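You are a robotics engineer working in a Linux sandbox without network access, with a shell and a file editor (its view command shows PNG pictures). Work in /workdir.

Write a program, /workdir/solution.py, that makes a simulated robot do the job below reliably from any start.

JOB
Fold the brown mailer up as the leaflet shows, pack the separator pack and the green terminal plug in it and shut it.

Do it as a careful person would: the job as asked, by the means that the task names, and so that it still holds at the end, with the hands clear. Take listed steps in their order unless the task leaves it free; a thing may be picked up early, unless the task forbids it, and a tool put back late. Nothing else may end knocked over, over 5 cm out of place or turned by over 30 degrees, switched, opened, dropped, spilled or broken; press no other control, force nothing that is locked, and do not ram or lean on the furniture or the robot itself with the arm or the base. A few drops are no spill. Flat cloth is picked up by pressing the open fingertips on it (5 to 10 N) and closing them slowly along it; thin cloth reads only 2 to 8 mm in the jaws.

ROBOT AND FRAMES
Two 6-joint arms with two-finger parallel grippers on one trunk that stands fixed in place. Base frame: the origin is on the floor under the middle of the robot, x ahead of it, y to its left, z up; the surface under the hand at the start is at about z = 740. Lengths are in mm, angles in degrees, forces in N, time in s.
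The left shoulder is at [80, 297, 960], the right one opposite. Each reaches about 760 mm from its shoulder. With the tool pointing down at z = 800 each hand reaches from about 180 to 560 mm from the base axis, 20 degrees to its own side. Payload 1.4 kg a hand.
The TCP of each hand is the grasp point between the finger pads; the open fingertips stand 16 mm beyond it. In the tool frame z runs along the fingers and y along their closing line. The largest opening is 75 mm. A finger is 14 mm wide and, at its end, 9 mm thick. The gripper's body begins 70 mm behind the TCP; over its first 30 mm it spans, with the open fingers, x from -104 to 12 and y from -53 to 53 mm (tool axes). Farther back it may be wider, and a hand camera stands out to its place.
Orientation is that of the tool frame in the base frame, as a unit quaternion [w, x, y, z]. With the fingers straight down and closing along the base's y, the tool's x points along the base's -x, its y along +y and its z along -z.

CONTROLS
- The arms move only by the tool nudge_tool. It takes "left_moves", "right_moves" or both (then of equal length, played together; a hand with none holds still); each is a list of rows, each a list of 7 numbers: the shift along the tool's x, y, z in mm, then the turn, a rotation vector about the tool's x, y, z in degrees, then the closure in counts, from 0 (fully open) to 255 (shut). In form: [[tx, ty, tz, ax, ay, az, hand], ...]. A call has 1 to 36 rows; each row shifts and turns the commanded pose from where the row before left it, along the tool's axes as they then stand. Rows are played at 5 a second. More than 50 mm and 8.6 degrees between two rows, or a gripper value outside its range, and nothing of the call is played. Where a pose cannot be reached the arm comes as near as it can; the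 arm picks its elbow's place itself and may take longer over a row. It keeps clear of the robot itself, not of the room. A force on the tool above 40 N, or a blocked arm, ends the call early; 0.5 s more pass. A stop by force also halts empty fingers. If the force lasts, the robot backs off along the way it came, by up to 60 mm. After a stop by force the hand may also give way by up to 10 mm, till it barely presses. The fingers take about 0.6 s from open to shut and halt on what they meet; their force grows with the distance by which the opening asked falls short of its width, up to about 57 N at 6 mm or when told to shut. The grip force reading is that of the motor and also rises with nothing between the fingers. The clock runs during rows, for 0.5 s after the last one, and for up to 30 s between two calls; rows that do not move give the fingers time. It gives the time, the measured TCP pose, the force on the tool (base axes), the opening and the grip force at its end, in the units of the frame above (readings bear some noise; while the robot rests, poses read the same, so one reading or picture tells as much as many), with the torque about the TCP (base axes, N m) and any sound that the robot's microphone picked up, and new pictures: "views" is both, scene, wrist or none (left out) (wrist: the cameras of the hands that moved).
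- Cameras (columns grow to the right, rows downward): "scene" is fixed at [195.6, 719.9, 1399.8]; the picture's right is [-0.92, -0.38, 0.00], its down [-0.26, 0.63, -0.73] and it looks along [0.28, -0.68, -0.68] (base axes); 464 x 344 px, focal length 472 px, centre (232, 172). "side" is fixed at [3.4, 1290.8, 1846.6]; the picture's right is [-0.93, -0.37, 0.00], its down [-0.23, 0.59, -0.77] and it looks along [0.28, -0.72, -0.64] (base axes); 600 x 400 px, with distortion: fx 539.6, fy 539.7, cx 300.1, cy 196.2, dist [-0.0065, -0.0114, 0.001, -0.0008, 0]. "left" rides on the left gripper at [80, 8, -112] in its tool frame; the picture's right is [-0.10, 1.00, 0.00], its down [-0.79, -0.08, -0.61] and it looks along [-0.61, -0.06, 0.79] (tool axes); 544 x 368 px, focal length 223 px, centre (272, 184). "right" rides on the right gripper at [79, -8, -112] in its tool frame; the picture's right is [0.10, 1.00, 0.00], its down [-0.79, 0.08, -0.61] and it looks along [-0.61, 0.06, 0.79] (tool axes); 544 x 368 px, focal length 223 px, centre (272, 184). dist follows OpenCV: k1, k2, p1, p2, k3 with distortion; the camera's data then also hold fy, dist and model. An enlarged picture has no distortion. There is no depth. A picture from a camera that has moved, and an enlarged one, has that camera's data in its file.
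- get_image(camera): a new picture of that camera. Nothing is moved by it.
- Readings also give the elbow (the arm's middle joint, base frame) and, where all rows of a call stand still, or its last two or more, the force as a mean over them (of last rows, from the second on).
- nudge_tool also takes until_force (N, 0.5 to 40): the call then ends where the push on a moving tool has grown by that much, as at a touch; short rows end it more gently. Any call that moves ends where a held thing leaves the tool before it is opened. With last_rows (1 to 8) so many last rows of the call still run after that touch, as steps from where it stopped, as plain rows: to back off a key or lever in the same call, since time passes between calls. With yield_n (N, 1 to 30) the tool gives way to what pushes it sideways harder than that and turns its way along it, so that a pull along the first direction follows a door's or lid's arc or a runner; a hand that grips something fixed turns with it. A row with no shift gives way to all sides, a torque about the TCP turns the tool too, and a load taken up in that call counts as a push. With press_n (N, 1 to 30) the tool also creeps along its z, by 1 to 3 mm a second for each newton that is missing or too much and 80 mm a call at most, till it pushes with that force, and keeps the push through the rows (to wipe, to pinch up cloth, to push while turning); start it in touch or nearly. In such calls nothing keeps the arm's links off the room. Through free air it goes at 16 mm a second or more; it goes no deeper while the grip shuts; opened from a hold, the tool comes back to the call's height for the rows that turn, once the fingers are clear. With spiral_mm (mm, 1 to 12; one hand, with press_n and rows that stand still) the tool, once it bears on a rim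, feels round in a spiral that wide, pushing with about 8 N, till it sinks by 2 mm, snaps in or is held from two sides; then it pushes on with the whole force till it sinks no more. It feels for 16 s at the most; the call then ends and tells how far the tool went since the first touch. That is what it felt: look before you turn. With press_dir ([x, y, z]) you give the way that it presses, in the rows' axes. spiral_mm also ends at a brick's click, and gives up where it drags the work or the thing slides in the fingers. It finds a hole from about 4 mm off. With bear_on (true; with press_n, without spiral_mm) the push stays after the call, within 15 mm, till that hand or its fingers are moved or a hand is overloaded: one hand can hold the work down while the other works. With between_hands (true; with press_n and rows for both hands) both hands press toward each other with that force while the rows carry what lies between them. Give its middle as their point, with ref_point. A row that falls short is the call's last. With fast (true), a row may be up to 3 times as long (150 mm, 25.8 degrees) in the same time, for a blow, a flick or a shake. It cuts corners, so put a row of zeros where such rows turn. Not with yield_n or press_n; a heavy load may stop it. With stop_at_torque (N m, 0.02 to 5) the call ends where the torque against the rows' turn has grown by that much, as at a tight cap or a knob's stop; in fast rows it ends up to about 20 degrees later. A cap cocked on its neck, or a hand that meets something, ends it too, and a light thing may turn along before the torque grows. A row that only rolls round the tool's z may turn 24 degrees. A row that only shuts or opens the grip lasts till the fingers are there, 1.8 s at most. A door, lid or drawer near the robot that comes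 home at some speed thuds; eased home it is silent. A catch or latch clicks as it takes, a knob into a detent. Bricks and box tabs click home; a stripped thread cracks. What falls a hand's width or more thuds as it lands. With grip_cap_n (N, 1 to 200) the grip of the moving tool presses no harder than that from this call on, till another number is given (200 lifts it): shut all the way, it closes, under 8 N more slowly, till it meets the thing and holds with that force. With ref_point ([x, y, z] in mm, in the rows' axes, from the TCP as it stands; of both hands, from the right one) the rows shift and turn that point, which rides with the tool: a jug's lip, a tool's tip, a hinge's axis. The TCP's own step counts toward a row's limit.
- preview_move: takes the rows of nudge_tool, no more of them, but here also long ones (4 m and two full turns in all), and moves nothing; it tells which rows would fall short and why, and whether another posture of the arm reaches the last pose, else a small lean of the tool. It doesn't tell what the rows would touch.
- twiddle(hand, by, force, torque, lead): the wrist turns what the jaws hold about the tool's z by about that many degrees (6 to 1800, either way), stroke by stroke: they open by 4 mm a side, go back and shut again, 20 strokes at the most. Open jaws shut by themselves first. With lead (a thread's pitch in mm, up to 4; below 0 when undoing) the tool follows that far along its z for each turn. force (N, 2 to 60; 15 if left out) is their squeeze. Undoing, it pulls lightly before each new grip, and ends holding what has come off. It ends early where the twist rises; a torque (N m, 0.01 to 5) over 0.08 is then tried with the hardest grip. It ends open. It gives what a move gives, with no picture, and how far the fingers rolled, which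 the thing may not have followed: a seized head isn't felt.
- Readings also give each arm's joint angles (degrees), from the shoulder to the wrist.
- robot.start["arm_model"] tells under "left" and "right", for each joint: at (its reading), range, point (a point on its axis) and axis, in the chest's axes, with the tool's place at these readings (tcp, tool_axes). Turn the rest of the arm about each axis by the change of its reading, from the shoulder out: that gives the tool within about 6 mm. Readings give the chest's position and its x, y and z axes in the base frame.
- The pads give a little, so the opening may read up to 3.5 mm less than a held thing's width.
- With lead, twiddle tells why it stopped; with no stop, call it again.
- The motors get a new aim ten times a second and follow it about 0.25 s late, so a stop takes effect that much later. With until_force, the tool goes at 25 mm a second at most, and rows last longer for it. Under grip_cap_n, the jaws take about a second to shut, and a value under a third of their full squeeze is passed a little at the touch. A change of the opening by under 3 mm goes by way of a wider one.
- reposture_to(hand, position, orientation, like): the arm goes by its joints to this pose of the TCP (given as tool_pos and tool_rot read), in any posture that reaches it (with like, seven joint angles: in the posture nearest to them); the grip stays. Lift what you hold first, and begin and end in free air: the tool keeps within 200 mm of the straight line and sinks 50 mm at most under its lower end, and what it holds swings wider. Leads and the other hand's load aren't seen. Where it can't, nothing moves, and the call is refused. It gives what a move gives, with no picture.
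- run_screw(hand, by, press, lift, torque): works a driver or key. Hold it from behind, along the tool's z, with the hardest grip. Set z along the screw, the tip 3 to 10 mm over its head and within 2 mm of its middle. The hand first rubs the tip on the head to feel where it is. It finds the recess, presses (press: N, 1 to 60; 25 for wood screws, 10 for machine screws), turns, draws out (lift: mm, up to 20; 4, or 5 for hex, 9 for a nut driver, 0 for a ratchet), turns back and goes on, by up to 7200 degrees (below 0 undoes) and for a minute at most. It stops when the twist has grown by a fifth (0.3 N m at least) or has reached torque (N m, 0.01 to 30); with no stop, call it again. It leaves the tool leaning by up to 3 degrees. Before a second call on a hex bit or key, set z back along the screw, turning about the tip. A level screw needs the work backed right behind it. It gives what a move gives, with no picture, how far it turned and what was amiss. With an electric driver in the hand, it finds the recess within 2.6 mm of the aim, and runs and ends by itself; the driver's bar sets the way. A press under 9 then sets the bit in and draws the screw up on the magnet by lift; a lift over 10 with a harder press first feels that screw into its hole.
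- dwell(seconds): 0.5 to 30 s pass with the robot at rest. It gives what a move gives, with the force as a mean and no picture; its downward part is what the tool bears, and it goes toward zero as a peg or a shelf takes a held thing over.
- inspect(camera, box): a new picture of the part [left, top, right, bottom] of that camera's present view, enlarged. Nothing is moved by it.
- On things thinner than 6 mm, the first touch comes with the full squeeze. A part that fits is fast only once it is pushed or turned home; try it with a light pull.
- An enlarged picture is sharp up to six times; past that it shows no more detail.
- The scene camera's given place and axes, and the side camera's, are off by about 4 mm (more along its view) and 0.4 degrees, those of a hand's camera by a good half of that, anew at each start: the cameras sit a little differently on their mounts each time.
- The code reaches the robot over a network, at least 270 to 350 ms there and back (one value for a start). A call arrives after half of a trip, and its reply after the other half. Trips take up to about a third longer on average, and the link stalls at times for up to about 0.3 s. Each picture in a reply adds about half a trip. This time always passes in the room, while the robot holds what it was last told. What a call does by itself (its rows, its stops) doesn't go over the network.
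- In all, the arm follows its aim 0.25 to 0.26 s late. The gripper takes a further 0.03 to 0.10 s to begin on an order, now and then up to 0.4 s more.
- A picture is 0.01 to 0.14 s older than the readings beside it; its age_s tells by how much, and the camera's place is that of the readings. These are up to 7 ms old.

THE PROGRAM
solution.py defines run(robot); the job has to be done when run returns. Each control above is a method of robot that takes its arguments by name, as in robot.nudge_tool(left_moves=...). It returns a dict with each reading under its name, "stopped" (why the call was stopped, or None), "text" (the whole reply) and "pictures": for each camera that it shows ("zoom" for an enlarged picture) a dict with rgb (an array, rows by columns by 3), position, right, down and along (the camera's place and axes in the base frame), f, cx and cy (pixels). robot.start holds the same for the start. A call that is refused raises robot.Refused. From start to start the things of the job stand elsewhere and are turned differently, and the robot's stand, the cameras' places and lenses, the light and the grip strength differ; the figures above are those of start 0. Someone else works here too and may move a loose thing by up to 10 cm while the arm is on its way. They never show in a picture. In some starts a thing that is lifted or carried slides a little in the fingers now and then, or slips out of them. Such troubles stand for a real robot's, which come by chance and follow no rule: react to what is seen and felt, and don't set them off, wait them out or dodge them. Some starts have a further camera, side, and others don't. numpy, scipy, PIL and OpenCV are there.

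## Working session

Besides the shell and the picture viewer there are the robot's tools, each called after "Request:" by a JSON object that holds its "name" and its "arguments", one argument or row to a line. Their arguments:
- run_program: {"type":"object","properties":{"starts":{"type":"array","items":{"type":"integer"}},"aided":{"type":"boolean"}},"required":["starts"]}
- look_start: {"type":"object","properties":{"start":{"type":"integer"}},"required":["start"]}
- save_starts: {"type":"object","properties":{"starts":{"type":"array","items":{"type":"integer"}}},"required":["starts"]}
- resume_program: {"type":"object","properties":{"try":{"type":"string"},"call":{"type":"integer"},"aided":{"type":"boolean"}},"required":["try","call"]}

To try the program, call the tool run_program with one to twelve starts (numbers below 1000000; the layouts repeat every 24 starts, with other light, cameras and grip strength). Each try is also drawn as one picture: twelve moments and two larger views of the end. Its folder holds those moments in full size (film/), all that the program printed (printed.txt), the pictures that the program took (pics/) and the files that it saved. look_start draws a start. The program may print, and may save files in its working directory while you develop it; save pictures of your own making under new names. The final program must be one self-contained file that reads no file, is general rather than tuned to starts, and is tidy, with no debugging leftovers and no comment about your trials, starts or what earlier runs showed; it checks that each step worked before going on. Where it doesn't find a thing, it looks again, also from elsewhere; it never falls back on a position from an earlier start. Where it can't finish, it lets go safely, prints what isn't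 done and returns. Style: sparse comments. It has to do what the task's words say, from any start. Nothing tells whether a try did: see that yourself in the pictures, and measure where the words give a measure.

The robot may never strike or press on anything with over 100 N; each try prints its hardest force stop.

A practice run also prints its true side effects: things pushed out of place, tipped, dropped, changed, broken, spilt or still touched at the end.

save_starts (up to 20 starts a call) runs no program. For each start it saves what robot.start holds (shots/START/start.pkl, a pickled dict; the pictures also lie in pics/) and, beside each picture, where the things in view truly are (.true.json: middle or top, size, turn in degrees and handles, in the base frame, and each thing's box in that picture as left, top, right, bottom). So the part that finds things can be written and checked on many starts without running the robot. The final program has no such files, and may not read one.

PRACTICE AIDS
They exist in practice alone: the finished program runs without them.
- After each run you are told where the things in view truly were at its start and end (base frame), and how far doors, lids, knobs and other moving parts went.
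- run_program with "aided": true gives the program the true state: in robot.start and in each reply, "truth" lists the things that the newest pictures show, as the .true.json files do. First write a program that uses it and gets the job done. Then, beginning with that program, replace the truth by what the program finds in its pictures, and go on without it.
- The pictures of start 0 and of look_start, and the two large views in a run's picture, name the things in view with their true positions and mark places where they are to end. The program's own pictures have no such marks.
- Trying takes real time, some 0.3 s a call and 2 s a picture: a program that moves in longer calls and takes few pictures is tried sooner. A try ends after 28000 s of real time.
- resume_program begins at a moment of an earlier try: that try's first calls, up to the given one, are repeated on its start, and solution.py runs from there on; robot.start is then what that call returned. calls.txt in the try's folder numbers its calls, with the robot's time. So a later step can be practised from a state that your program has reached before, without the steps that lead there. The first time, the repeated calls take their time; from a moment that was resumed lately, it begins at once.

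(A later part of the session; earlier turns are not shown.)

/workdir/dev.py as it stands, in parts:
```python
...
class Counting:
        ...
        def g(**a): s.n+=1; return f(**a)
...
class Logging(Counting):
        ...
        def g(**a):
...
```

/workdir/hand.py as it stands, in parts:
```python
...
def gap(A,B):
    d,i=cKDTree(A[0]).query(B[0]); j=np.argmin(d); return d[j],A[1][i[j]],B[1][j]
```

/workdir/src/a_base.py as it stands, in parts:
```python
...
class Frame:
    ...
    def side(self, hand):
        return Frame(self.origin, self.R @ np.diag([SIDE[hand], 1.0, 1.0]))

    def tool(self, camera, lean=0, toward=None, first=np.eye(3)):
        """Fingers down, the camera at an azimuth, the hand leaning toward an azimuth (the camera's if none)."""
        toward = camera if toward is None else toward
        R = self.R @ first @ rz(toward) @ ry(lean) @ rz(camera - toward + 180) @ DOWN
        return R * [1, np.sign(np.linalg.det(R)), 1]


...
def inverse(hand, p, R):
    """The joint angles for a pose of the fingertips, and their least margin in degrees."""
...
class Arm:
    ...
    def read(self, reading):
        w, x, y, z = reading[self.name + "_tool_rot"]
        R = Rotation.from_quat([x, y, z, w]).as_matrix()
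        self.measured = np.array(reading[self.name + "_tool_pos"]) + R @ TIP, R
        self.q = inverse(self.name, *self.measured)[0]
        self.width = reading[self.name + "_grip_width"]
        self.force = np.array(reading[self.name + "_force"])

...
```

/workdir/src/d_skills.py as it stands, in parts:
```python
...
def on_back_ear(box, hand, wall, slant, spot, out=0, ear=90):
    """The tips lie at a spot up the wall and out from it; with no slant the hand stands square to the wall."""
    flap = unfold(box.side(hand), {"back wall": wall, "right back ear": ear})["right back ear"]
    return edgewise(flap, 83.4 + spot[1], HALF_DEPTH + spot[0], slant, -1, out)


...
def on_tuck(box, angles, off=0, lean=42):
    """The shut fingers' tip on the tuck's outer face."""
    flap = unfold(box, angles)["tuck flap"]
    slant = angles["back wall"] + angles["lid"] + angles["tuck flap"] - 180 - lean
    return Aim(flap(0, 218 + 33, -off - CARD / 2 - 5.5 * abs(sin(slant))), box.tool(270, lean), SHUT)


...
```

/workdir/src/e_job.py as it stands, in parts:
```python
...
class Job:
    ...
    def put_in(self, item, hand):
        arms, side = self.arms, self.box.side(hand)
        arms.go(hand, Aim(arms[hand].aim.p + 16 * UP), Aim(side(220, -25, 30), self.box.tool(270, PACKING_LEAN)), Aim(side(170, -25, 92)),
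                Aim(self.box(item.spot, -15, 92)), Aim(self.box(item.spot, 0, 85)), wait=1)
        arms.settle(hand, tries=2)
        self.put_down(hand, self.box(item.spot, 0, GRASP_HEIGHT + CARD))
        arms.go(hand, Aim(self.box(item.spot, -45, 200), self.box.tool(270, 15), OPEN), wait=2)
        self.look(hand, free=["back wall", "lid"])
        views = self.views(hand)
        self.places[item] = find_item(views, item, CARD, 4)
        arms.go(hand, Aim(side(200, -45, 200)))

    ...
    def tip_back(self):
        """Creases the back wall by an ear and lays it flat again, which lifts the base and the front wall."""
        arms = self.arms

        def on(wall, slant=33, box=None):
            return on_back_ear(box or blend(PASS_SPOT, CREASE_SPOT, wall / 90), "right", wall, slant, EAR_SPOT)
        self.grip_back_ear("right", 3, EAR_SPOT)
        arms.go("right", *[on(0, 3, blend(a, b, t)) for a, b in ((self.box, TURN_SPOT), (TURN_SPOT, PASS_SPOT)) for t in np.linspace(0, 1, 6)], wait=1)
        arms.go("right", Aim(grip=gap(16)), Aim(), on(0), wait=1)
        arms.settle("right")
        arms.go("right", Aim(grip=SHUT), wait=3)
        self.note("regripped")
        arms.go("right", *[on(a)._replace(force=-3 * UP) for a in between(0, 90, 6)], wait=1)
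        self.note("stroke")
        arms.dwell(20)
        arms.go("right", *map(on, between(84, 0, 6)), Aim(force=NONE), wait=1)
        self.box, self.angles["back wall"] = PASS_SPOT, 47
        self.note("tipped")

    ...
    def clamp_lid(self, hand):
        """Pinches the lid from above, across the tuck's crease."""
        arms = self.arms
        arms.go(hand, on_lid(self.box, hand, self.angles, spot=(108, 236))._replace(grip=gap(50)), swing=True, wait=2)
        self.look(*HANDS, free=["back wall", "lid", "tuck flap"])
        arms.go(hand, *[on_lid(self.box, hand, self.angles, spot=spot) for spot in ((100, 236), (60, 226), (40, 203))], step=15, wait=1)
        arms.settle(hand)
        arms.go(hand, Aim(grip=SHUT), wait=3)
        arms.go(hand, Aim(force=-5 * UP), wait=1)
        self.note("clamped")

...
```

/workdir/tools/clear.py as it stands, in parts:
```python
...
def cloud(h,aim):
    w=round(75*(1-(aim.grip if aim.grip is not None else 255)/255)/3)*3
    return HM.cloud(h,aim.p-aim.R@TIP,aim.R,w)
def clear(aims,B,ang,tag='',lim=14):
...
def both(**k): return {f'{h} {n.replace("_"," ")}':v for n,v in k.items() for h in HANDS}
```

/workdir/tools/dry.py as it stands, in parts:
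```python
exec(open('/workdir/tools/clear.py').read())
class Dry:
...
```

View /workdir/runs/074_start5/film.png

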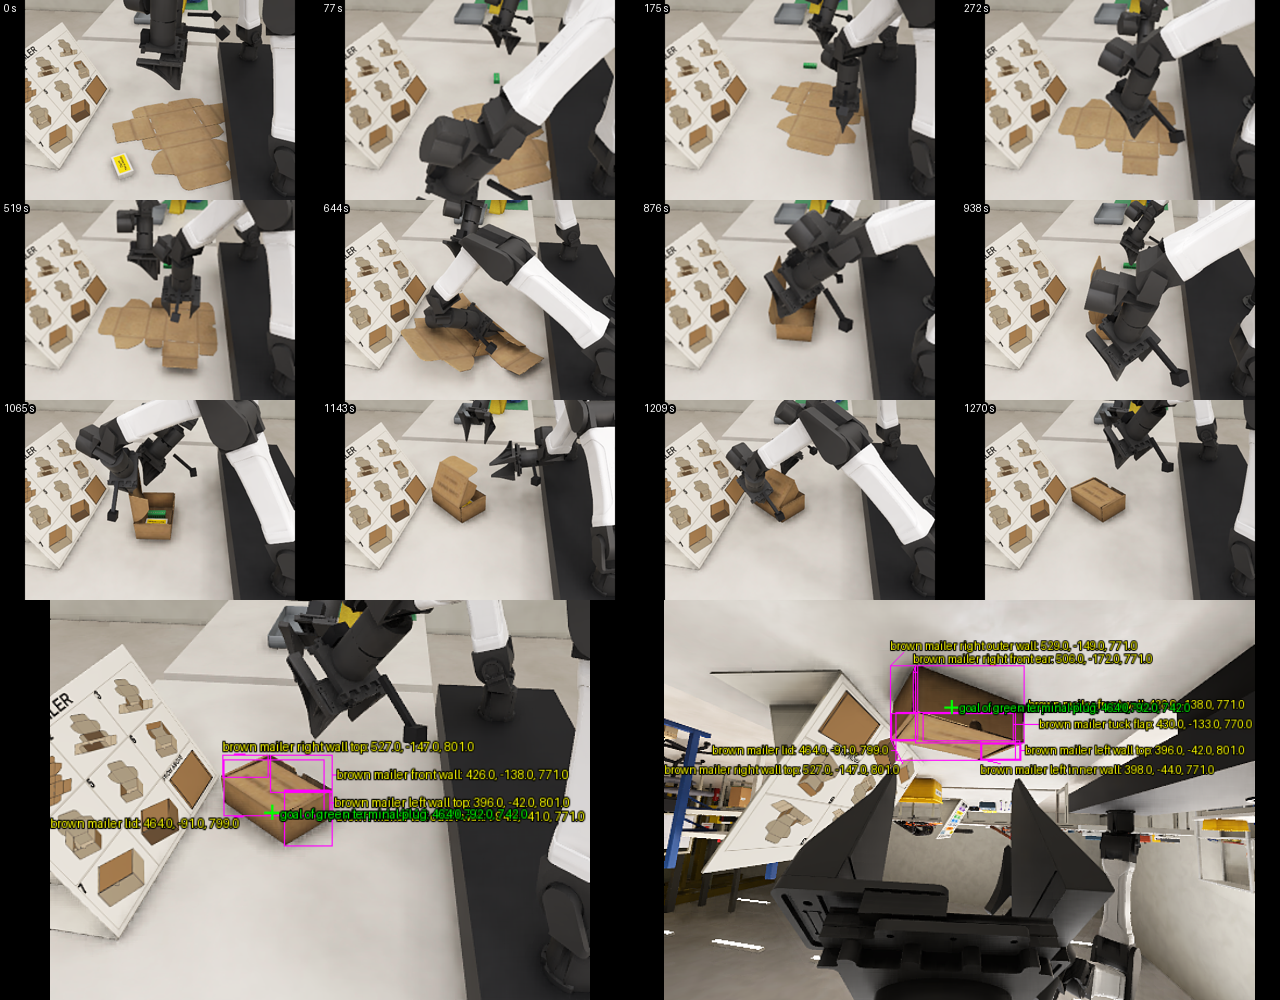

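```bash
cd /workdir; cat > tools/lg.sh <<'E'
# lg.sh run from to : log between marks
sed -n "/MARK $2 /,/MARK $3 /p" /workdir/runs/$1/log.txt | grep -v ITEM | sed 's/, 74[12]\]/]/; s/np.float64//g; s/  */ /g; s/\[ /[/g; s/ \]/]/g' | cut -c1-${4:-190}
E
chmod +x tools/lg.sh; tools/lg.sh 074_start2 clear xx | grep -v "^F" ; echo; tools/lg.sh 074_start13 fear xx; echo; tools/lg.sh 074_start0 fear xx
```

```text
MARK clear call 100 t 124.0
 r (-138-60j) (-160+106j) [-154.2 106.4 1.8] [3.3 -4.8 1.] ([338, 17], 40, 0) w 75.0 0.0
 l (138+60j) (99-103j) [129.4 -10.5 1.4] [5.2 7.2 10.6] ([339, -18], 24, 0) w 0.1 0.0
 l (138+60j) (121-58j) [131.4 19. 2.4] [1.1 6.3 13.1] ([330, -50], 11, 0) w 0.1 0.0
 r (138+60j) (99-103j) [101.9 -98. 0.8] [4.8 6. 2.2] ([287, -126], -26, 0) w 0.1 0.0
 l (-80+220j) (88+217j) [11.5 228.8 0.3] [-2.3 -1.2 10.1] ([293, -149], -46, 0) w 0.1 0.0
 STOP 179 stopped in row 3 (left hand): the force on the tool passed its limit at 40 N (the readings are from after the stop); the
TROUBLE stopped in row 3 (left hand): the force on the tool passed its limit at 40 N (the readings are from after the stop); the commanded pose is now the measured one ['slide:4', 'slide:195

MARK fear call 346 t 517.2
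L19 l 208 0.76 err[-0.4 -1.6] 0.5 | bw=28 fw=91 | ([359, 26], -48, 0) bw=29 fw=88 lbe=96 riw=16
L20 l 228 0.85 err[0.1 1.6] 0.5 | lbe=97 bw=28 | ([359, 26], -48, 0) bw=29 fw=88 lbe=96 riw=16
L21 r 410 0.84 err[-2.6 -3.1] -0.1 | bw=84 l=-0 rbe=90 fw=88 rfe=89 | ([430, -4], -96, 0) bw=85 fw=88 lbe=94 liw=20 l=-2 riw=16
MARK back call 376 t 559.9
 up ([432, -4], -96, 0) bw=85 riw=42 rwt=9 w 1.2 54.0 el[-0.8 -2.9 -3.3] F[-0.2 -0. 11.2] er[0.4 -0.9 -0.9] F[3.2 -3.4 2.7]
 over ([433, -4], -95, 0) bw=85 riw=129 rwt=10 w 1.2 39.4 el[-1.3 -2.8 -3.] F[-0.3 0.1 11.7] er[0.1 -3.2 -2.7] F[2.8 -3. 3.4]
 STOP 390 stopped in row 5 (right hand): the held thing left the tool; the commanded pose is now the measured one
 narrow ([434, 1], -96, 0) bw=85 lbe=94 riw=127 rwt=48 w 1.2 13.4 el[-3.1 -1.2 -3.6] F[0.3 2.3 11.5] er[-4.3 -0.7 3.6] F[-0.1 -2.1 4.5]
 squeezed ([434, 1], -96, 0) bw=85 lbe=94 riw=125 rwt=55 w 1.2 10.1 el[-3.3 -1.3 -3.8] F[-0.6 1.7 11.7] er[-3.9 0.8 10.] F[2. -5.5 10.7]
 pressed ([435, 1], -96, 0) bw=86 lbe=94 liw=20 riw=114 rwt=65 w 1.2 14.3 el[-3.2 -1.2 -3.9] F[-1. 0.8 10.9] er[-2.8 -6.1 -6.3] F[-0.7 -0.9 17.1]
 squeezed ([436, 0], -95, 0) bw=86 riw=123 rwt=56 w 1.2 11.3 el[-3.2 -1.3 -3.9] F[-1.1 2.4 10.2] er[-2.9 -3.7 1.6] F[0.7 -3. 8.9]
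 pressed ([436, 0], -95, 0) bw=86 liw=20 riw=117 rwt=63 w 1.2 14.3 el[-3.2 -1.3 -4.] F[-0.2 1.1 11.7] er[-2.1 -7.7 -7.6] F[1.6 -2.6 18.7]
 squeezed ([436, 0], -95, 1) bw=86 liw=20 riw=119 rwt=60 w 1.2 11.8 el[-3.2 -1.3 -4.] F[-1.8 1.7 10.] er[-2.3 -5.4 -1.7] F[2.1 -5.4 7.1]
 pressed ([436, 0], -95, 0) bw=86 liw=20 riw=116 rwt=64 w 1.2 13.9 el[-3.2 -1. -4.1] F[-0.4 1.7 11.2] er[-1.9 -8.7 -8.7] F[0.5 -2.6 19.9]
 squeezed ([437, -1], -95, 1) bw=87 liw=20 riw=117 rwt=63 w 1.2 12.1 el[-3.3 -1. -4.1] F[-1.9 0.8 9.7] er[-2.3 -6.1 -1.4] F[1.5 -4.5 7.4]
 pressed ([437, 0], -95, 0) bw=86 liw=20 riw=114 rwt=66 w 1.2 14.1 el[-3.4 -0.6 -4.4] F[-1.5 1.1 10.1] er[-1.2 -11.2 -10.2] F[0.8 -4.2 21.1]
 squeezed ([437, 0], -95, 2) bw=88 liw=20 riw=116 rwt=64 w 1.2 12.4 el[-3.4 -0.7 -4.3] F[-1.4 0.9 9.] er[-2.3 -6.4 -2.4] F[1.1 -4.5 5.7]
 pressed ([438, 0], -95, 0) bw=86 liw=20 riw=116 rwt=64 w 1.2 13.6 el[-3.5 0.1 -4.5] F[-1.2 1.4 10.9] er[-1.8 -11. -10.] F[1.3 -2.7 21.4]
 squeezed ([438, 0], -95, 1) bw=88 liw=20 riw=118 rwt=61 w 1.2 11.6 el[-3.7 0. -4.5] F[-1.1 1.5 9.2] er[-2.6 -5.7 -1.8] F[2.5 -5.1 5.3]
 pressed ([439, 0], -95, 0) bw=87 liw=20 riw=118 rwt=62 w 1.2 15.7 el[-3.7 0.6 -4.6] F[-0.7 1.8 10.2] er[-1.7 -9.9 -9.9] F[0.4 -4.5 22.6]
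 STOP 440 stopped in row 5 (right hand): the held thing left the tool; the commanded pose is now the measured one
TROUBLE the tabs of the right wall did not click home ['roll:24', 'roll_side:374'] call 441 t 642.4 ([440, -1], -94, 0) bw=87 liw=20 riw=118 rwt=61

MARK fear call 414 t 611.8
L21 l 180 0.66 err[-0.1 -4.] 1.0 | bw=30 fw=91 | ([351, 33], -48, 0) bw=32 fw=87 lbe=95 riw=20
L22 l 239 0.84 err[0.3 0.6] 0.8 | lbe=95 bw=30 | ([351, 33], -48, 0) bw=32 fw=87 lbe=95 riw=20
L23 r 418 0.85 err[-3.3 -1.9] 0.4 | bw=85 l=-0 rbe=90 fw=87 rfe=87 | ([423, -6], -97, 0) bw=87 fw=87 liw=23 l=-2 riw=20
MARK back call 443 t 654.7
 up ([425, -7], -96, 0) bw=87 riw=41 rwt=10 w 1.0 54.2 el[2.6 -1. -1.1] F[0.9 -0.4 12.3] er[0.6 -0.5 1.] F[3.2 -2.8 1.7]
 over ([425, -6], -96, 0) bw=87 riw=128 rwt=11 w 1.0 39.6 el[2.2 -0.9 -1.] F[0.8 -1.2 12.8] er[0.1 -2.9 -2.9] F[3.1 -2.1 3.]
TROUBLE right hand would fall short: row 3 (row 3: the arm would meet the other arm; short by 4.0 mm and 3.0 degrees; another posture of the arm reaches the last pose) ['roll:24', 'roll_side
```

```bash
cd /workdir; tools/lg.sh 074_start16 wings xx 235 | head -42; grep -h SURVEY runs/074*/log.txt
```

```text
MARK wings call 730 t 1041.3
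L36 r 274 0.69 err[-3.9 -2.1] 0.9 | bw=79 l=13 tf=-3 | ([458, -84], -40, 0) bw=86 fw=84 llw=94 rlw=95 rwt=86
 turned 93 ([463, -82], -42, 0) bw=86 fw=84 llw=94 l=13 rlw=95 rwt=86 tf=86 w 1.0 75.1 el[1.1 -2.3 0.1] F[-0.7 -0.3 6.6]
 lowered 44 ([461, -84], -41, 0) bw=86 fw=84 llw=94 l=50 rlw=95 rwt=86 tf=39 w 1.0 75.1 el[-0.2 1.5 -0.5] F[-4.7 3.5 1.8]
 free ([457, -90], -41, 0) fw=84 llw=94 l=28 rlw=95 rwt=86 tf=51 w 44.6 75.1 el[4.6 -3. -1.8] F[4.3 -1.2 -3.6]
MARK tuck call 763 t 1112.1
L37 lr 686 0.74 err[-2.5 0.7] 0.4 | l=28 tf=54 bw=85 | ([457, -90], -41, 0) fw=84 llw=94 l=28 rlw=95 rwt=86 tf=51
L38 lr 489 0.70 err[-1.7 -1.6] 0.5 | bw=84 l=30 tf=52 | ([454, -93], -43, 0) bw=86 fw=84 llw=94 l=28 rlw=95 rwt=86
L39 r 311 0.81 err[1. -3.] 0.6 | l=52 tf=56 | ([454, -94], -43, 0) bw=86 fw=84 llw=94 l=50 rlw=95 rwt=86 tf=56
 44 61.87876107109404 [-0. -68.5 121.4] [-1.8 0.4 0.9] [1.1 1.2 -3.3] ([454, -94], -43, 0) bw=86 fw=84 llw=94 l=50 rlw=95 rwt=86 tf=56 w 0.0 0.0 el[0.1 0.8 0.1] F[2.4 1. -1.5] er[-0.3 0.9 1.8] F[0.1 0.4 1.3]
L40 r 258 0.78 err[-1.9 -0.1] 1.3 | l=52 tf=90 | ([457, -94], -41, 0) bw=86 fw=84 llw=94 l=49 rlw=95 rwt=86 tf=87
 44 88 [-0. -52.9 94.9] [-1.8 0.5 0.9] [1.1 4.3 -2.9] ([458, -94], -41, 0) bw=86 fw=84 llw=94 l=49 rlw=95 rwt=86 tf=88 w 0.0 0.0 el[0.5 2.1 0.3] F[1.5 1.5 -1.] er[1.6 1.6 0.2] F[-1.1 -4.2 1.5]
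L41 r 228 0.75 err[-2.9 0.7] 2.0 | l=51 tf=105 | ([461, -93], -39, 0) bw=86 fw=84 llw=94 l=49 rlw=95 rwt=86 tf=110
 46 110 [-0. -41.7 87.1] [-1.4 -1.2 0.4] [0.6 4.7 -4.8] ([461, -93], -39, 0) bw=86 fw=84 llw=94 l=49 rlw=95 rwt=86 tf=110 w 0.0 0.0 el[0.5 3.5 0.3] F[-2.1 1.4 -1.2] er[2.4 2.3 1.7] F[0.1 -4. 2.8]
L42 r 62 0.47 err[-1.8 2.6] 4.3 | l=70 tf=108 | ([461, -92, 746], -39, 6) bw=86 fw=84 llw=94 l=71 rlw=95 tf=103
 62 109 [0. -41.9 52.9] [-0.1 -5. -0.9] [1.4 5.6 -6.9] ([462, -92, 746], -39, 6) bw=86 fw=84 llw=94 l=71 rlw=95 tf=103 w 0.0 0.0 el[0.3 6.9 -0.4] F[1.8 6.3 1.1] er[-0.5 -0.3 0.1] F[-0.2 -5.8 6.1]
L43 r 86 0.84 err[-2.1 2.7] 0.4 | l=79 tf=90 | ([461, -91], -40, 0) bw=85 fw=84 llw=94 l=78 rlw=95 tf=92
 72 101 [-0. -55.7 38.6] [1.3 -6.7 -1.8] [1. 7. -5.5] ([462, -91], -40, 0) bw=85 fw=84 llw=94 l=78 rlw=95 tf=92 w 0.0 0.0 el[0.1 3. 0.2] F[0.2 7.1 1.8] er[-1.9 -7.6 -5.] F[-0.9 -6.9 3.9]
L44 lr 729 0.80 err[-0.9 1.4] 0.8 | l=50 tf=67 bw=84 | ([461, -92], -40, 0) fw=84 llw=94 l=48 rlw=95 rwt=86 tf=66
L45 lr 533 0.78 err[-1.4 -0.1] 0.3 | bw=86 l=47 tf=69 | ([458, -95], -40, 0) bw=85 fw=84 llw=94 l=48 rlw=95 rwt=86 tf=66
L46 r 245 0.72 err[-1.9 0.4] 0.4 | l=50 tf=75 | ([458, -95], -40, 0) bw=85 fw=84 llw=94 l=50 rlw=95 rwt=86 tf=73
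 44.96822268422983 78.90229865921984 [0. -63.4 106.5] [-0.6 0.2 1.3] [0. 0. 0.] ([458, -95], -40, 0) bw=85 fw=84 llw=94 l=50 rlw=95 rwt=86 tf=73 w 0.0 0.0 el[-0.8 0.3 -1.5] F[0.7 -0.4 -2.2] er[0. -0.7 0.3] F[0.9 -0.9 2.9]
L47 r 237 0.71 err[-2.1 0.7] 1.3 | l=50 tf=87 | ([459, -95], -40, 0) bw=85 fw=84 llw=94 l=51 rlw=95 rwt=86 tf=84
 44.96822268422983 88 [0. -57.1 96.8] [-0.7 0.2 1.5] [0.3 2.1 -1.2] ([459, -95], -40, 0) bw=85 fw=84 llw=94 l=51 rlw=95 rwt=86 tf=84 w 0.0 0.0 el[-0.3 0.5 -0.8] F[-1.4 0.3 -2.5] er[-0.3 -1.2 -0.6] F[-0.9 -3.3 0.6]
L48 r 209 0.71 err[-2.3 0.9] 1.1 | l=52 tf=104 | ([460, -94], -40, 0) bw=85 fw=84 llw=94 l=52 rlw=95 rwt=86 tf=103
 46.96822268422983 110 [0. -45. 83.9] [-0.7 0.2 1.5] [0.3 3.3 -2.2] ([460, -94], -40, 0) bw=85 fw=84 llw=94 l=52 rlw=95 rwt=86 tf=103 w 0.0 0.0 el[0.3 1.8 -0.2] F[-1. 1.2 -2.6] er[0.5 -0.6 0.7] F[-1.6 -5.7 1.5]
L49 r 137 0.84 err[-1.7 1.] 0.1 | l=68 tf=100 | ([463, -90], -40, 0) bw=85 fw=84 llw=94 l=69 rlw=95 rwt=86 tf=98
 62 109 [-0. -50.9 55.4] [-0.6 -2.2 1.5] [0.9 5.2 -7.2] ([463, -90], -40, 0) bw=85 fw=84 llw=94 l=69 rlw=95 rwt=86 tf=98 w 0.0 0.0 el[0.7 5.1 -0.2] F[3. 3.4 -2.4] er[-0.7 -0.4 -0.4] F[-0.5 -2.2 2.9]
L50 r 96 0.82 err[-2.4 2.5] 0.4 | l=80 tf=99 | ([463, -90], -41, 0) bw=85 fw=84 llw=94 l=81 rlw=95 rwt=86 tf=91
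 72 101 [-0. -48.4 33.3] [-0.1 -4.3 1.1] [0.7 6.6 -6.] ([463, -90], -41, 0) bw=85 fw=84 llw=94 l=81 rlw=95 rwt=86 tf=91 w 0.0 0.0 el[0.4 4.7 -0.] F[0.1 4.2 -1.9] er[-1. -5.8 -3.6] F[0.8 -4.7 4.2]
L51 lr 686 0.75 err[-1.2 0.5] 1.1 | l=52 tf=67 bw=83 | ([462, -91], -41, 0) fw=84 llw=94 l=50 rlw=95 rwt=86 tf=66
L52 lr 491 0.74 err[-1.5 -0.7] -0.5 | bw=85 l=49 tf=69 | ([459, -95], -40, 0) bw=85 fw=84 llw=94 l=50 rlw=95 rwt=86 tf=66
L53 r 242 0.72 err[-1.8 0.5] -0.1 | l=52 tf=76 | ([458, -95], -40, 0) bw=85 fw=84 llw=94 l=53 rlw=95 rwt=86 tf=74
 46.31227701342635 78.96443064177099 [0. -64.1 101.6] [-0.6 0.1 0.9] [0.3 1.1 -1.2] ([458, -95], -40, 0) bw=85 fw=84 llw=94 l=53 rlw=95 rwt=86 tf=74 w 0.0 0.2 el[-0.3 0.3 -1.3] F[-1.6 0.1 -2.2] er[-0. -0.7 0.4] F[0.4 0.5 3.]
L54 r 254 0.79 err[-2.1 0.6] 0.5 | l=52 tf=87 | ([459, -95], -40, 0) bw=85 fw=84 llw=94 lwt=86 l=53 rlw=95 rwt=86 tf=84
 46.31227701342635 88 [0. -57.4 93.9] [-0.6 0.1 0.9] [0.3 2.4 -1.3] ([459, -95], -40, 0) bw=85 fw=84 llw=94 lwt=86 l=53 rlw=95 rwt=86 tf=84 w 0.0 0.2 el[-0.1 0.4 -0.7] F[-1.1 0.7 -2.5] er[-0.2 -1.1 -1.] F[-1.4 -4.2 0.5]
L55 r 202 0.69 err[-2.5 1.4] 1.5 | l=53 tf=109 | ([459, -95], -40, 0) bw=85 fw=84 llw=94 lwt=86 l=53 rlw=95 rwt=86 tf=107
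 48.31227701342635 110 [-0. -40.5 80.5] [-0.6 0.1 0.9] [1.1 6.1 -6.5] ([459, -94], -40, 0) bw=85 fw=84 llw=94 lwt=86 l=53 rlw=95 rwt=86 tf=107 w 0.0 0.2 el[-0.6 0.5 -0.2] F[-0.5 0.6 -2.3] er[0.3 1. 0.5] F[-1.3 -4.3 1.9]
L56 r 141 0.85 err[-1.2 0.4] 0.1 | l=68 tf=99 | ([463, -90], -40, 0) bw=84 fw=84 llw=94 lwt=86 l=68 rlw=95 rwt=86 tf=97
 62 109 [0. -51.6 56.6] [1.3 -2.8 -0.3] [1.2 5.2 -7.3] ([463, -90], -40, 0) bw=84 fw=84 llw=94 lwt=86 l=69 rlw=95 rwt=86 tf=97 w 0.0 0.2 el[-0.5 4.6 -0.3] F[-0. 4.5 -1.4] er[0.8 0.3 0.2] F[-1. -3.5 3.5]
L57 r 92 0.81 err[-2.2 2.3] 0.2 | l=81 tf=98 | ([464, -91], -41, 0) bw=84 fw=84 llw=94 lwt=86 l=82 rlw=95 rwt=86 tf=90
 72 101 [-0. -48.4 32.] [2. -4.7 -0.7] [0.9 6.7 -6.] ([464, -91], -41, 0) bw=84 fw=84 llw=94 lwt=86 l=82 rlw=95 rwt=86 tf=90 w 0.0 0.2 el[1.4 3.5 -0.2] F[2.3 6. -0.8] er[-1.1 -6.8 -4.4] F[0.1 -4.9 3.3]
SURVEY {'left': 9, 'right': 9} [-8.6  9.8  0. ]
SURVEY {'left': 9, 'right': 9} [  2.1 -16.4   0. ]
SURVEY {'left': 9, 'right': 9} [-17.5   6.8   0. ]
SURVEY {'left': 9, 'right': 9} [10.8 -3.9  0. ]
SURVEY {'left': 9, 'right': 9} [ 8.9 -0.4  0. ]
SURVEY {'left': 9, 'right': 9} [10.8  3.2  0. ]
```

```bash
cd /workdir; sed -n 195p src/e_job.py; tail -4 runs/074_start2/calls.txt | cut -c1-300; grep "^F" runs/074_start2/log.txt | tail -3; cat > /tmp/k.py <<'E'
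exec(open('/workdir/tools/clear.py').read())
ang={**both(back_ear=90,front_ear=90,inner_wall=90,outer_wall=90,wall_top=90,lid_wing=95),'back wall':85,'front wall':85,"lid":82,'tuck flap':92}
B=WORLD.sub(470,-90,-40); r=on_tuck(B,ang)
for p,att in (((4,58,48),(180,42,150)),((-25,5,76),(180,42,150)),((-25,15,73),(180,42,135)),((-35,10,75),(180,42,150)),((-35,10,75),(180,45,180)),((-25,15,73),(160,42,150)),((-40,0,77),(180,42,160)),((-30,15,73),(180,42,120))):
    clear({'left':Aim(B(*p),B.tool(*att),SHUT),'right':r},B,ang,(p,att),lim=0)
print()
B=WORLD.sub(430,-5,-96); side=B.side('right')
def finger(x, z, width, tilt, lean=45):
    return Aim(side(x, lean - 17, z) + side.R @ ry(tilt)[:, 0] * width / 2, side.tool(270, lean, first=ry(tilt)), gap(width))
for slant,ear,roll in ((48,88,0),(48,80,0),(40,88,0),(30,88,0),(48,88,8),(48,82,6)):
    l=on_back_ear(B,'left',88,slant,(22,24),ear=ear)._replace(grip=SHUT); l=l._replace(R=B.R@ry(-roll)@B.R.T@l.R)
    print(slant,ear,roll,round(inverse('left',l.p,l.R)[1]),[(round(g[0]),g[1],g[2]) for g in (HM.gap(cloud('left',l),cloud('right',a)) for a in (finger(48,33,40,0,57),finger(59.5,30,30,-4,57),finger(80,24,13,-9,57)))])
E
python3 /tmp/k.py | sed 's/np.str_//g'
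```

```text
            arms.go(hand, at(start, -1, -1.5 * UP), *[at(p, -1, -1.5 * UP) for p in path], step=10, wait=2)
176 241.4 s nudge_tool
177 242.6 s nudge_tool
178 243.0 s preview_move
179 244.4 s nudge_tool
F 186 1.00 err[1.4 1.9] 0.6 pred [-1.9 -0.6] -0 at [ 296.2 -127.6] -27
F 217 0.99 err[0.3 3.1] 0.2 pred [13.  10.7] -14 at [ 304.6 -149.6] -47
F 206 0.99 err[1.7 1. ] 0.3 pred [-1.4  2.1] -0 at [ 304.  -152.1] -47
((4, 58, 48), (180, 42, 150)) l m48 q[30, 54, 74, 17, 64, -2] | r m46 q[18, 22, 129, -9, 69, -25] | gap 80 body f2+
((-25, 5, 76), (180, 42, 150)) l m61 q[36, 44, 87, 13, 68, 3] | r m46 q[18, 22, 129, -9, 69, -25] | gap 23 body body
((-25, 15, 73), (180, 42, 135)) l m48 q[32, 51, 73, 27, 58, 0] | r m46 q[18, 22, 129, -9, 69, -25] | gap 48 body body
((-35, 10, 75), (180, 42, 150)) l m65 q[35, 42, 91, 11, 67, 2] | r m46 q[18, 22, 129, -9, 69, -25] | gap 28 body body
((-35, 10, 75), (180, 45, 180)) l m72 q[43, 36, 103, -4, 92, 2] | r m46 q[18, 22, 129, -9, 69, -25] | gap 1 body body
((-25, 15, 73), (160, 42, 150)) l m63 q[36, 43, 89, 12, 68, -16] | r m46 q[18, 22, 129, -9, 69, -25] | gap 14 body body
((-40, 0, 77), (180, 42, 160)) l m72 q[39, 38, 98, 5, 76, 4] | r m46 q[18, 22, 129, -9, 69, -25] | gap 7 body body
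((-30, 15, 73), (180, 42, 120)) l m27 q[30, 62, 53, 48, 51, -4] | r m46 q[18, 22, 129, -9, 69, -25] | gap 59 body body

48 88 0 60 [(47, ('body'), ('body')), (44, ('body'), ('body')), (43, ('body'), ('body'))]
48 80 0 57 [(50, ('body'), ('body')), (47, ('body'), ('body')), (48, ('body'), ('body'))]
40 88 0 51 [(46, ('j5'), ('j5')), (43, ('j5'), ('j5')), (43, ('body'), ('body'))]
30 88 0 43 [(45, ('j5'), ('j5')), (40, ('j5'), ('j5')), (41, ('j5'), ('j5'))]
48 88 8 56 [(57, ('body'), ('body')), (59, ('body'), ('body')), (61, ('body'), ('body'))]
48 82 6 55 [(63, ('body'), ('body')), (60, ('body'), ('body')), (60, ('body'), ('body'))]
```

```bash
cd /workdir; ls; wc -l src/*.py steps.py dev.py; cat solution.py; cat steps.py; cat dev.py; nproc
```

```text
__pycache__
cal22.pkl
cal22_left.pkl
cal22_right.pkl
dev.py
hand.py
lib.py
pics
runs
shots
solution.py
src
start0
steps.py
tools
view
  354 src/a_base.py
   46 src/b_box.py
  267 src/c_vision.py
   71 src/c_wpush.py
   63 src/c_xitems.py
   74 src/d_skills.py
  539 src/e_job.py
   38 steps.py
  129 dev.py
 1581 total
exec(open('/workdir/dev.py').read())
def run(robot):
    J=devjob(robot)
    guard(J,start,slide,flat,ears,front,walls,roll,second,pack,wings,tuck,shut)
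def start(J):
    n=J.survey(); J.M=Map(J.box,J.robot.start); print('SURVEY',n,J.box.origin-J.M.T.origin); J.mark('survey'); J.clear_table(); J.mark('clear')
def slide(J):
    J.aside(*HANDS); J.find_flat(*HANDS); J.slide(FLAT_SPOT); J.mark('slid')
LEAN=-15
def flat(J):
    J.aside(*HANDS)
    for h in ('left','right'):
        J.hold(OTHER[h],125,0,(0,30))
        J.pry(h,h+' inner wall',5,LEAN,17); J.pry(h,h+' back ear',80,22,13)
        J.rise(OTHER[h]); J.aside(*HANDS)
    J.mark('pried')
def ears(J):
    for h in ('right','left'):
        J.hold(OTHER[h],48,5,(0,20))
        J.crease(h,h+' back ear',84,178); J.rise(OTHER[h]); J.aside(*HANDS)
    J.mark('ears')
def front(J):
    J.cam='scene'; J.tip_back(); J.mark('tipped'); J.raise_front(); J.mark('front')
    J.turn_front_ear('right'); J.mark('fear')
def walls(J):
    J.raise_back(); J.mark('back')
def roll(J):
    J.cam='right'; J.roll_side('right'); J.clamp_side('right'); J.mark('locked')
def second(J):
    J.cam='left'; J.leave_back_ear(); J.turn_front_ear('left',(270,22,275)); J.mark('lfear'); J.roll_side('left'); J.mark('box')
def pack(J):
    J.cam='scene'
    J.leave_side('left'); J.watch_lid('left'); J.look('left',free=['back wall','lid']); J.carry('right',PACK_SPOT); J.leave_side('right'); J.watch_lid('right')
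    J.look(*HANDS,free=['back wall','lid']); J.mark('ready'); J.pack(); J.mark('packed')
def wings(J):
    J.cam='scene'; J.watch_lid('left'); J.watch_lid('right')
    J.clamp_lid('right'); J.fold_wing('left'); J.leave_lid('right'); J.watch_lid('right'); J.mark('wing')
    J.clamp_lid('left'); J.fold_wing('right'); J.mark('wings')
def tuck(J):
    J.cam='scene'; J.bend_tuck(); J.mark('tuck')
def shut(J):
    J.cam='scene'; J.shut(); J.mark('shut')
import sys,pickle,glob,numpy as np
np.set_printoptions(precision=1,suppress=True,linewidth=220)
G={}
for f in sorted(glob.glob('/workdir/src/*.py')): exec(compile(open(f).read(),f,'exec'),globals())
def truth(r): return {t['name'].replace('brown mailer ',''):t for t in r.get('truth',[])}
def short(n): return ''.join(w[0] for w in n.split())
def angles(r):
    T=truth(r); m=T.get('brown mailer',{})
    return str((m.get('centre'),m.get('yaw'),m.get('tilt'))).replace('.0','')+' '+' '.join(f"{short(n)}={t['now']:.0f}" for n,t in sorted(T.items()) if 'now' in t and abs(t['now'])>1.5 and not(n.split()[-1] in('ear','wall','top') and n!='back wall' and n!='front wall' and abs(t['now']-90)<3.5))
def tframe(r): m=truth(r)['brown mailer']; return Frame([*m['centre'][:2],740],rz(m['yaw']))
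def oldcal(A):
    for h in HANDS:
        x=pickle.load(open(f'/workdir/cal22_{h}.pkl','rb')); e=np.array([x[:6],x[12:18],x[24:30]]); e[0,0]-=e[2,0]*np.radians(20); A[h].recalibrate(e,x[6:12])
def sync(A,h,up=0):
    p,R=A[h].measured; p=p+[0,0,up]; q=Rotation.from_matrix(R).as_quat()
    A.take(A.robot.reposture_to(hand=h,position=list(map(float,p-R@TIP)),orientation=list(map(float,np.roll(q,1))),like=list(A.reply[h+'_joint angles'])))
    A[h].resync(); A[h].command=(p,R)
def show(A,h,F,tag=''):
    p,R=A[h].pose(); a=A[h].aim
    print(tag,h[0],'p',F.local(p),'e',(p-a.p)@F.R,'dR',unrot(R@a.R.T)@F.R,'F',A[h].force@F.R,'w',A[h].width,angles(A.reply))
def proj(pic,P):
    d=np.asarray(P,float)-pic['position']; z=d@pic['along']
    return np.stack([d@pic['right']/z*pic['f']+pic['cx'],d@pic['down']/z*pic['f']+pic['cy']],-1)
def zoom(A,P,r,cam='scene',tag='',start=22):
    pic=pickle.load(open(f'/workdir/shots/{start}/start.pkl','rb'))['pictures'][cam]
    c=proj(pic,P); k=r*pic['f']/((np.array(P)-pic['position'])@pic['along']); H,W=pic['rgb'].shape[:2]
    kx=k*W/H; x=np.clip(c[0],kx,W-kx); y=np.clip(c[1],k,H-k)
    r=A.robot.inspect(camera=cam,box=[int(max(0,x-kx)),int(max(0,y-k)),int(min(W,x+kx)),int(min(H,y+k))])
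    print('  Z',tag,angles(r)); return r
class Counting:
    def __init__(s,r): s._r=r; s.n=0; s.t=0; s.last={}; s.seen={}; s.start=r.start; s.Refused=r.Refused
    def __getattr__(s,k):
        f=getattr(s._r,k)
        def g(**a): s.n+=1; return f(**a)
        return g
def heights(r): return ' '.join(f"{short(n)}:{t['handles'][0][2]-741:.0f}" for n,t in sorted(truth(r).items()) if 'handles' in t)
def begin(robot,ups=(0,0)):
    robot=Counting(robot); A=Arms(robot); oldcal(A)
    for h,u in zip(HANDS,ups): sync(A,h,u)
    return robot,A
def see(A,cam='scene'):
    r=A.robot.get_image(camera=cam); return r
class Map:
    def __init__(s,B,r): s.T=tframe(r); s.B=B
    def __call__(s,r):
        F=tframe(r); return Frame(s.B(*s.T.local(F.origin)),s.B.R@s.T.R.T@F.R)
import os,time
class Logging(Counting):
    def __getattr__(s,k):
        f=getattr(s._r,k)
        def g(**a):
            s.n+=1; r=f(**a)
            if 'truth' in r:
                s.last=r
                for t in r['truth']:
                    if 'centre' in t and t['name'] in ('brown mailer','separator pack','green terminal plug'):
                        c=np.array([*t['centre'],t['yaw']]); o=s.seen.get(t['name'])
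                        if t['name']!='brown mailer' and (o is None or np.abs(c-o).max()>2): print('   ITEM',s.n,t['name'][:5],c,t.get('tilt'))
                        s.seen[t['name']]=c
            if r.get('stopped'): print('   STOP',s.n,r['stopped'][:120])
            if 'time_s' in r: s.t=r['time_s']
            for l in r.get('text','').splitlines():
                if any(w in l.lower() for w in ('sound','heard','click','thud')): print('   SOUND',s.n,l[:100])
            return r
        return g
def est(J): return ' '.join(f"{short(n)}={a:.0f}" for n,a in sorted(J.angles.items()) if abs(a)>1.5)
class Dev(Job):
    M=None; saved=0
    def views(s,*hands):
        V=[]; s.raw=[]; s.T={}
        for h in hands:
            r=s.robot.get_image(camera=h); V.append(View(r['pictures'][h],s.arms[h])); s.T.update(truth(r))
            s.raw.append((r['pictures'][h],V[-1].camera.origin,V[-1].camera.R))
        return V
    def look(s,*hands,**k):
        before=(s.box.origin,s.box.R,dict(s.angles)); out=Job.look(s,*hands,**k); r={'truth':list(s.T.values())}; e=''
        if s.M and 'brown mailer' in s.T: F=s.M(r); e=f"err{F.local(s.box.origin)[:2]} {wrap(azimuth(s.box.R[:,0])-azimuth(F.R[:,0])):.1f}"
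        s.saved+=1; pickle.dump((s.raw,before,k,(s.box.origin,s.box.R,dict(s.angles)),s.T),open(f'look{s.saved:03d}.pkl','wb'))
        print(f'L{s.saved}',''.join(h[0] for h in hands),out and f'{out[0]} {out[1]:.2f}',e,'|',' '.join(f"{short(n)}={s.angles.get(n,0):.0f}" for n in [*k.get('scan',()),*k.get('free',())]),'|',angles(r)); return out
    def find_flat(s,*hands):
        b=s.box; out=Job.find_flat(s,*hands); r={'truth':list(s.T.values())}; e=''
        if s.M and 'brown mailer' in s.T: F=s.M(r); e=f"err{F.local(s.box.origin)[:2]} {wrap(azimuth(s.box.R[:,0])-azimuth(F.R[:,0])):.1f}"
        print('F',out[0],f'{out[1]:.2f}',e,'pred',s.box.local(b.origin)[:2],f'{azimuth(b.R[:,0]@s.box.R):.0f}','at',s.box.origin[:2],f'{azimuth(s.box.R[:,0]):.0f}'); return out
    cam=None
    def note(s,*a):
        if s.cam: s.robot.get_image(camera=s.cam)
        print('  ',*a,angles(s.robot.last),'w',*[round(s.arms[h].width,1) for h in HANDS],*([f"e{h[0]}{(s.arms[h].pose()[0]-s.arms[h].aim.p)@s.box.R} F{s.arms[h].force@s.box.R}" for h in HANDS if s.arms[h].aim.p[2]<TABLE+100 or s.arms[h].aim.grip>100] if s.cam else []))
    def mark(s,name):
        st={k:v for k,v in s.__dict__.items() if k not in('robot','arms','raw','T') and (not callable(v) or isinstance(v,(Frame,Map)))}
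        pickle.dump((plain(st),plain({h:s.arms[h].__dict__ for h in HANDS}),s.robot.n),open(f'mark_{name}.pkl','wb')); print('MARK',name,'call',s.robot.n,'t',getattr(s.robot,'t',0))
    def restore(s,run,name):
        st,arms,n=pickle.load(open(f'/workdir/runs/{run}/mark_{name}.pkl','rb')); s.__dict__.update(unplain(st)); s.robot.n=n
        for h in HANDS:
            s.arms[h].__dict__.update(unplain(arms[h]))
            if h+'_tool_pos' in s.robot.start: s.arms[h].read(s.robot.start)
def plain(x):
    if isinstance(x,Frame): return ('F!',x.origin,x.R)
    if isinstance(x,Aim): return ('A!',tuple(x))
    if isinstance(x,Map): return ('M!',plain(x.T),plain(x.B))
    if isinstance(x,dict): return {('I!',k.name) if isinstance(k,Item) else k:plain(v) for k,v in x.items()}
    return x
def unplain(x):
    if isinstance(x,dict): return {next(i for i in ITEMS if i.name==k[1]) if isinstance(k,tuple) else k:unplain(v) for k,v in x.items()}
    if isinstance(x,tuple) and len(x) and isinstance(x[0],str):
        if x[0]=='F!': return Frame(*x[1:])
        if x[0]=='A!': return Aim(*x[1])
        if x[0]=='M!': m=Map.__new__(Map); m.T,m.B=unplain(x[1]),unplain(x[2]); return m
    return x
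def devjob(robot):
    J=Dev(Logging(robot)); J.robot.last=robot.start; return J

def guard(J,*stages):
    import traceback,contextlib
    end='END'
    with open('log.txt','w',buffering=1) as fh, contextlib.redirect_stdout(fh):
        try:
            for f in stages: f(J)
        except (Trouble,J.robot.Refused) as e:
            end=f"TROUBLE {str(e)[:200]} {[f'{f.name}:{f.lineno}' for f in traceback.extract_tb(e.__traceback__)[1:] if f.name not in('play','move','go','g')]}"
        except Exception as e:
            end=f"BUG {repr(e)[:300]} {[f'{f.name}:{f.lineno}' for f in traceback.extract_tb(e.__traceback__)[1:]]}"
        print(end,'call',J.robot.n,'t',J.robot.t,angles(J.robot.last))
    print(end[:60])
exec(open('/workdir/steps.py').read())
def retruth(J):
    "after a resume: take the state from the truth"
    r=J.robot.get_image(camera='scene'); T=truth(r)
    for h in HANDS: T.update(truth(J.robot.get_image(camera=h)))
    r={'truth':list(T.values())}; J.box=J.M(r); J.angles.update({n:t['now'] for n,t in T.items() if 'now' in t}); print('START',angles(r))
2
```

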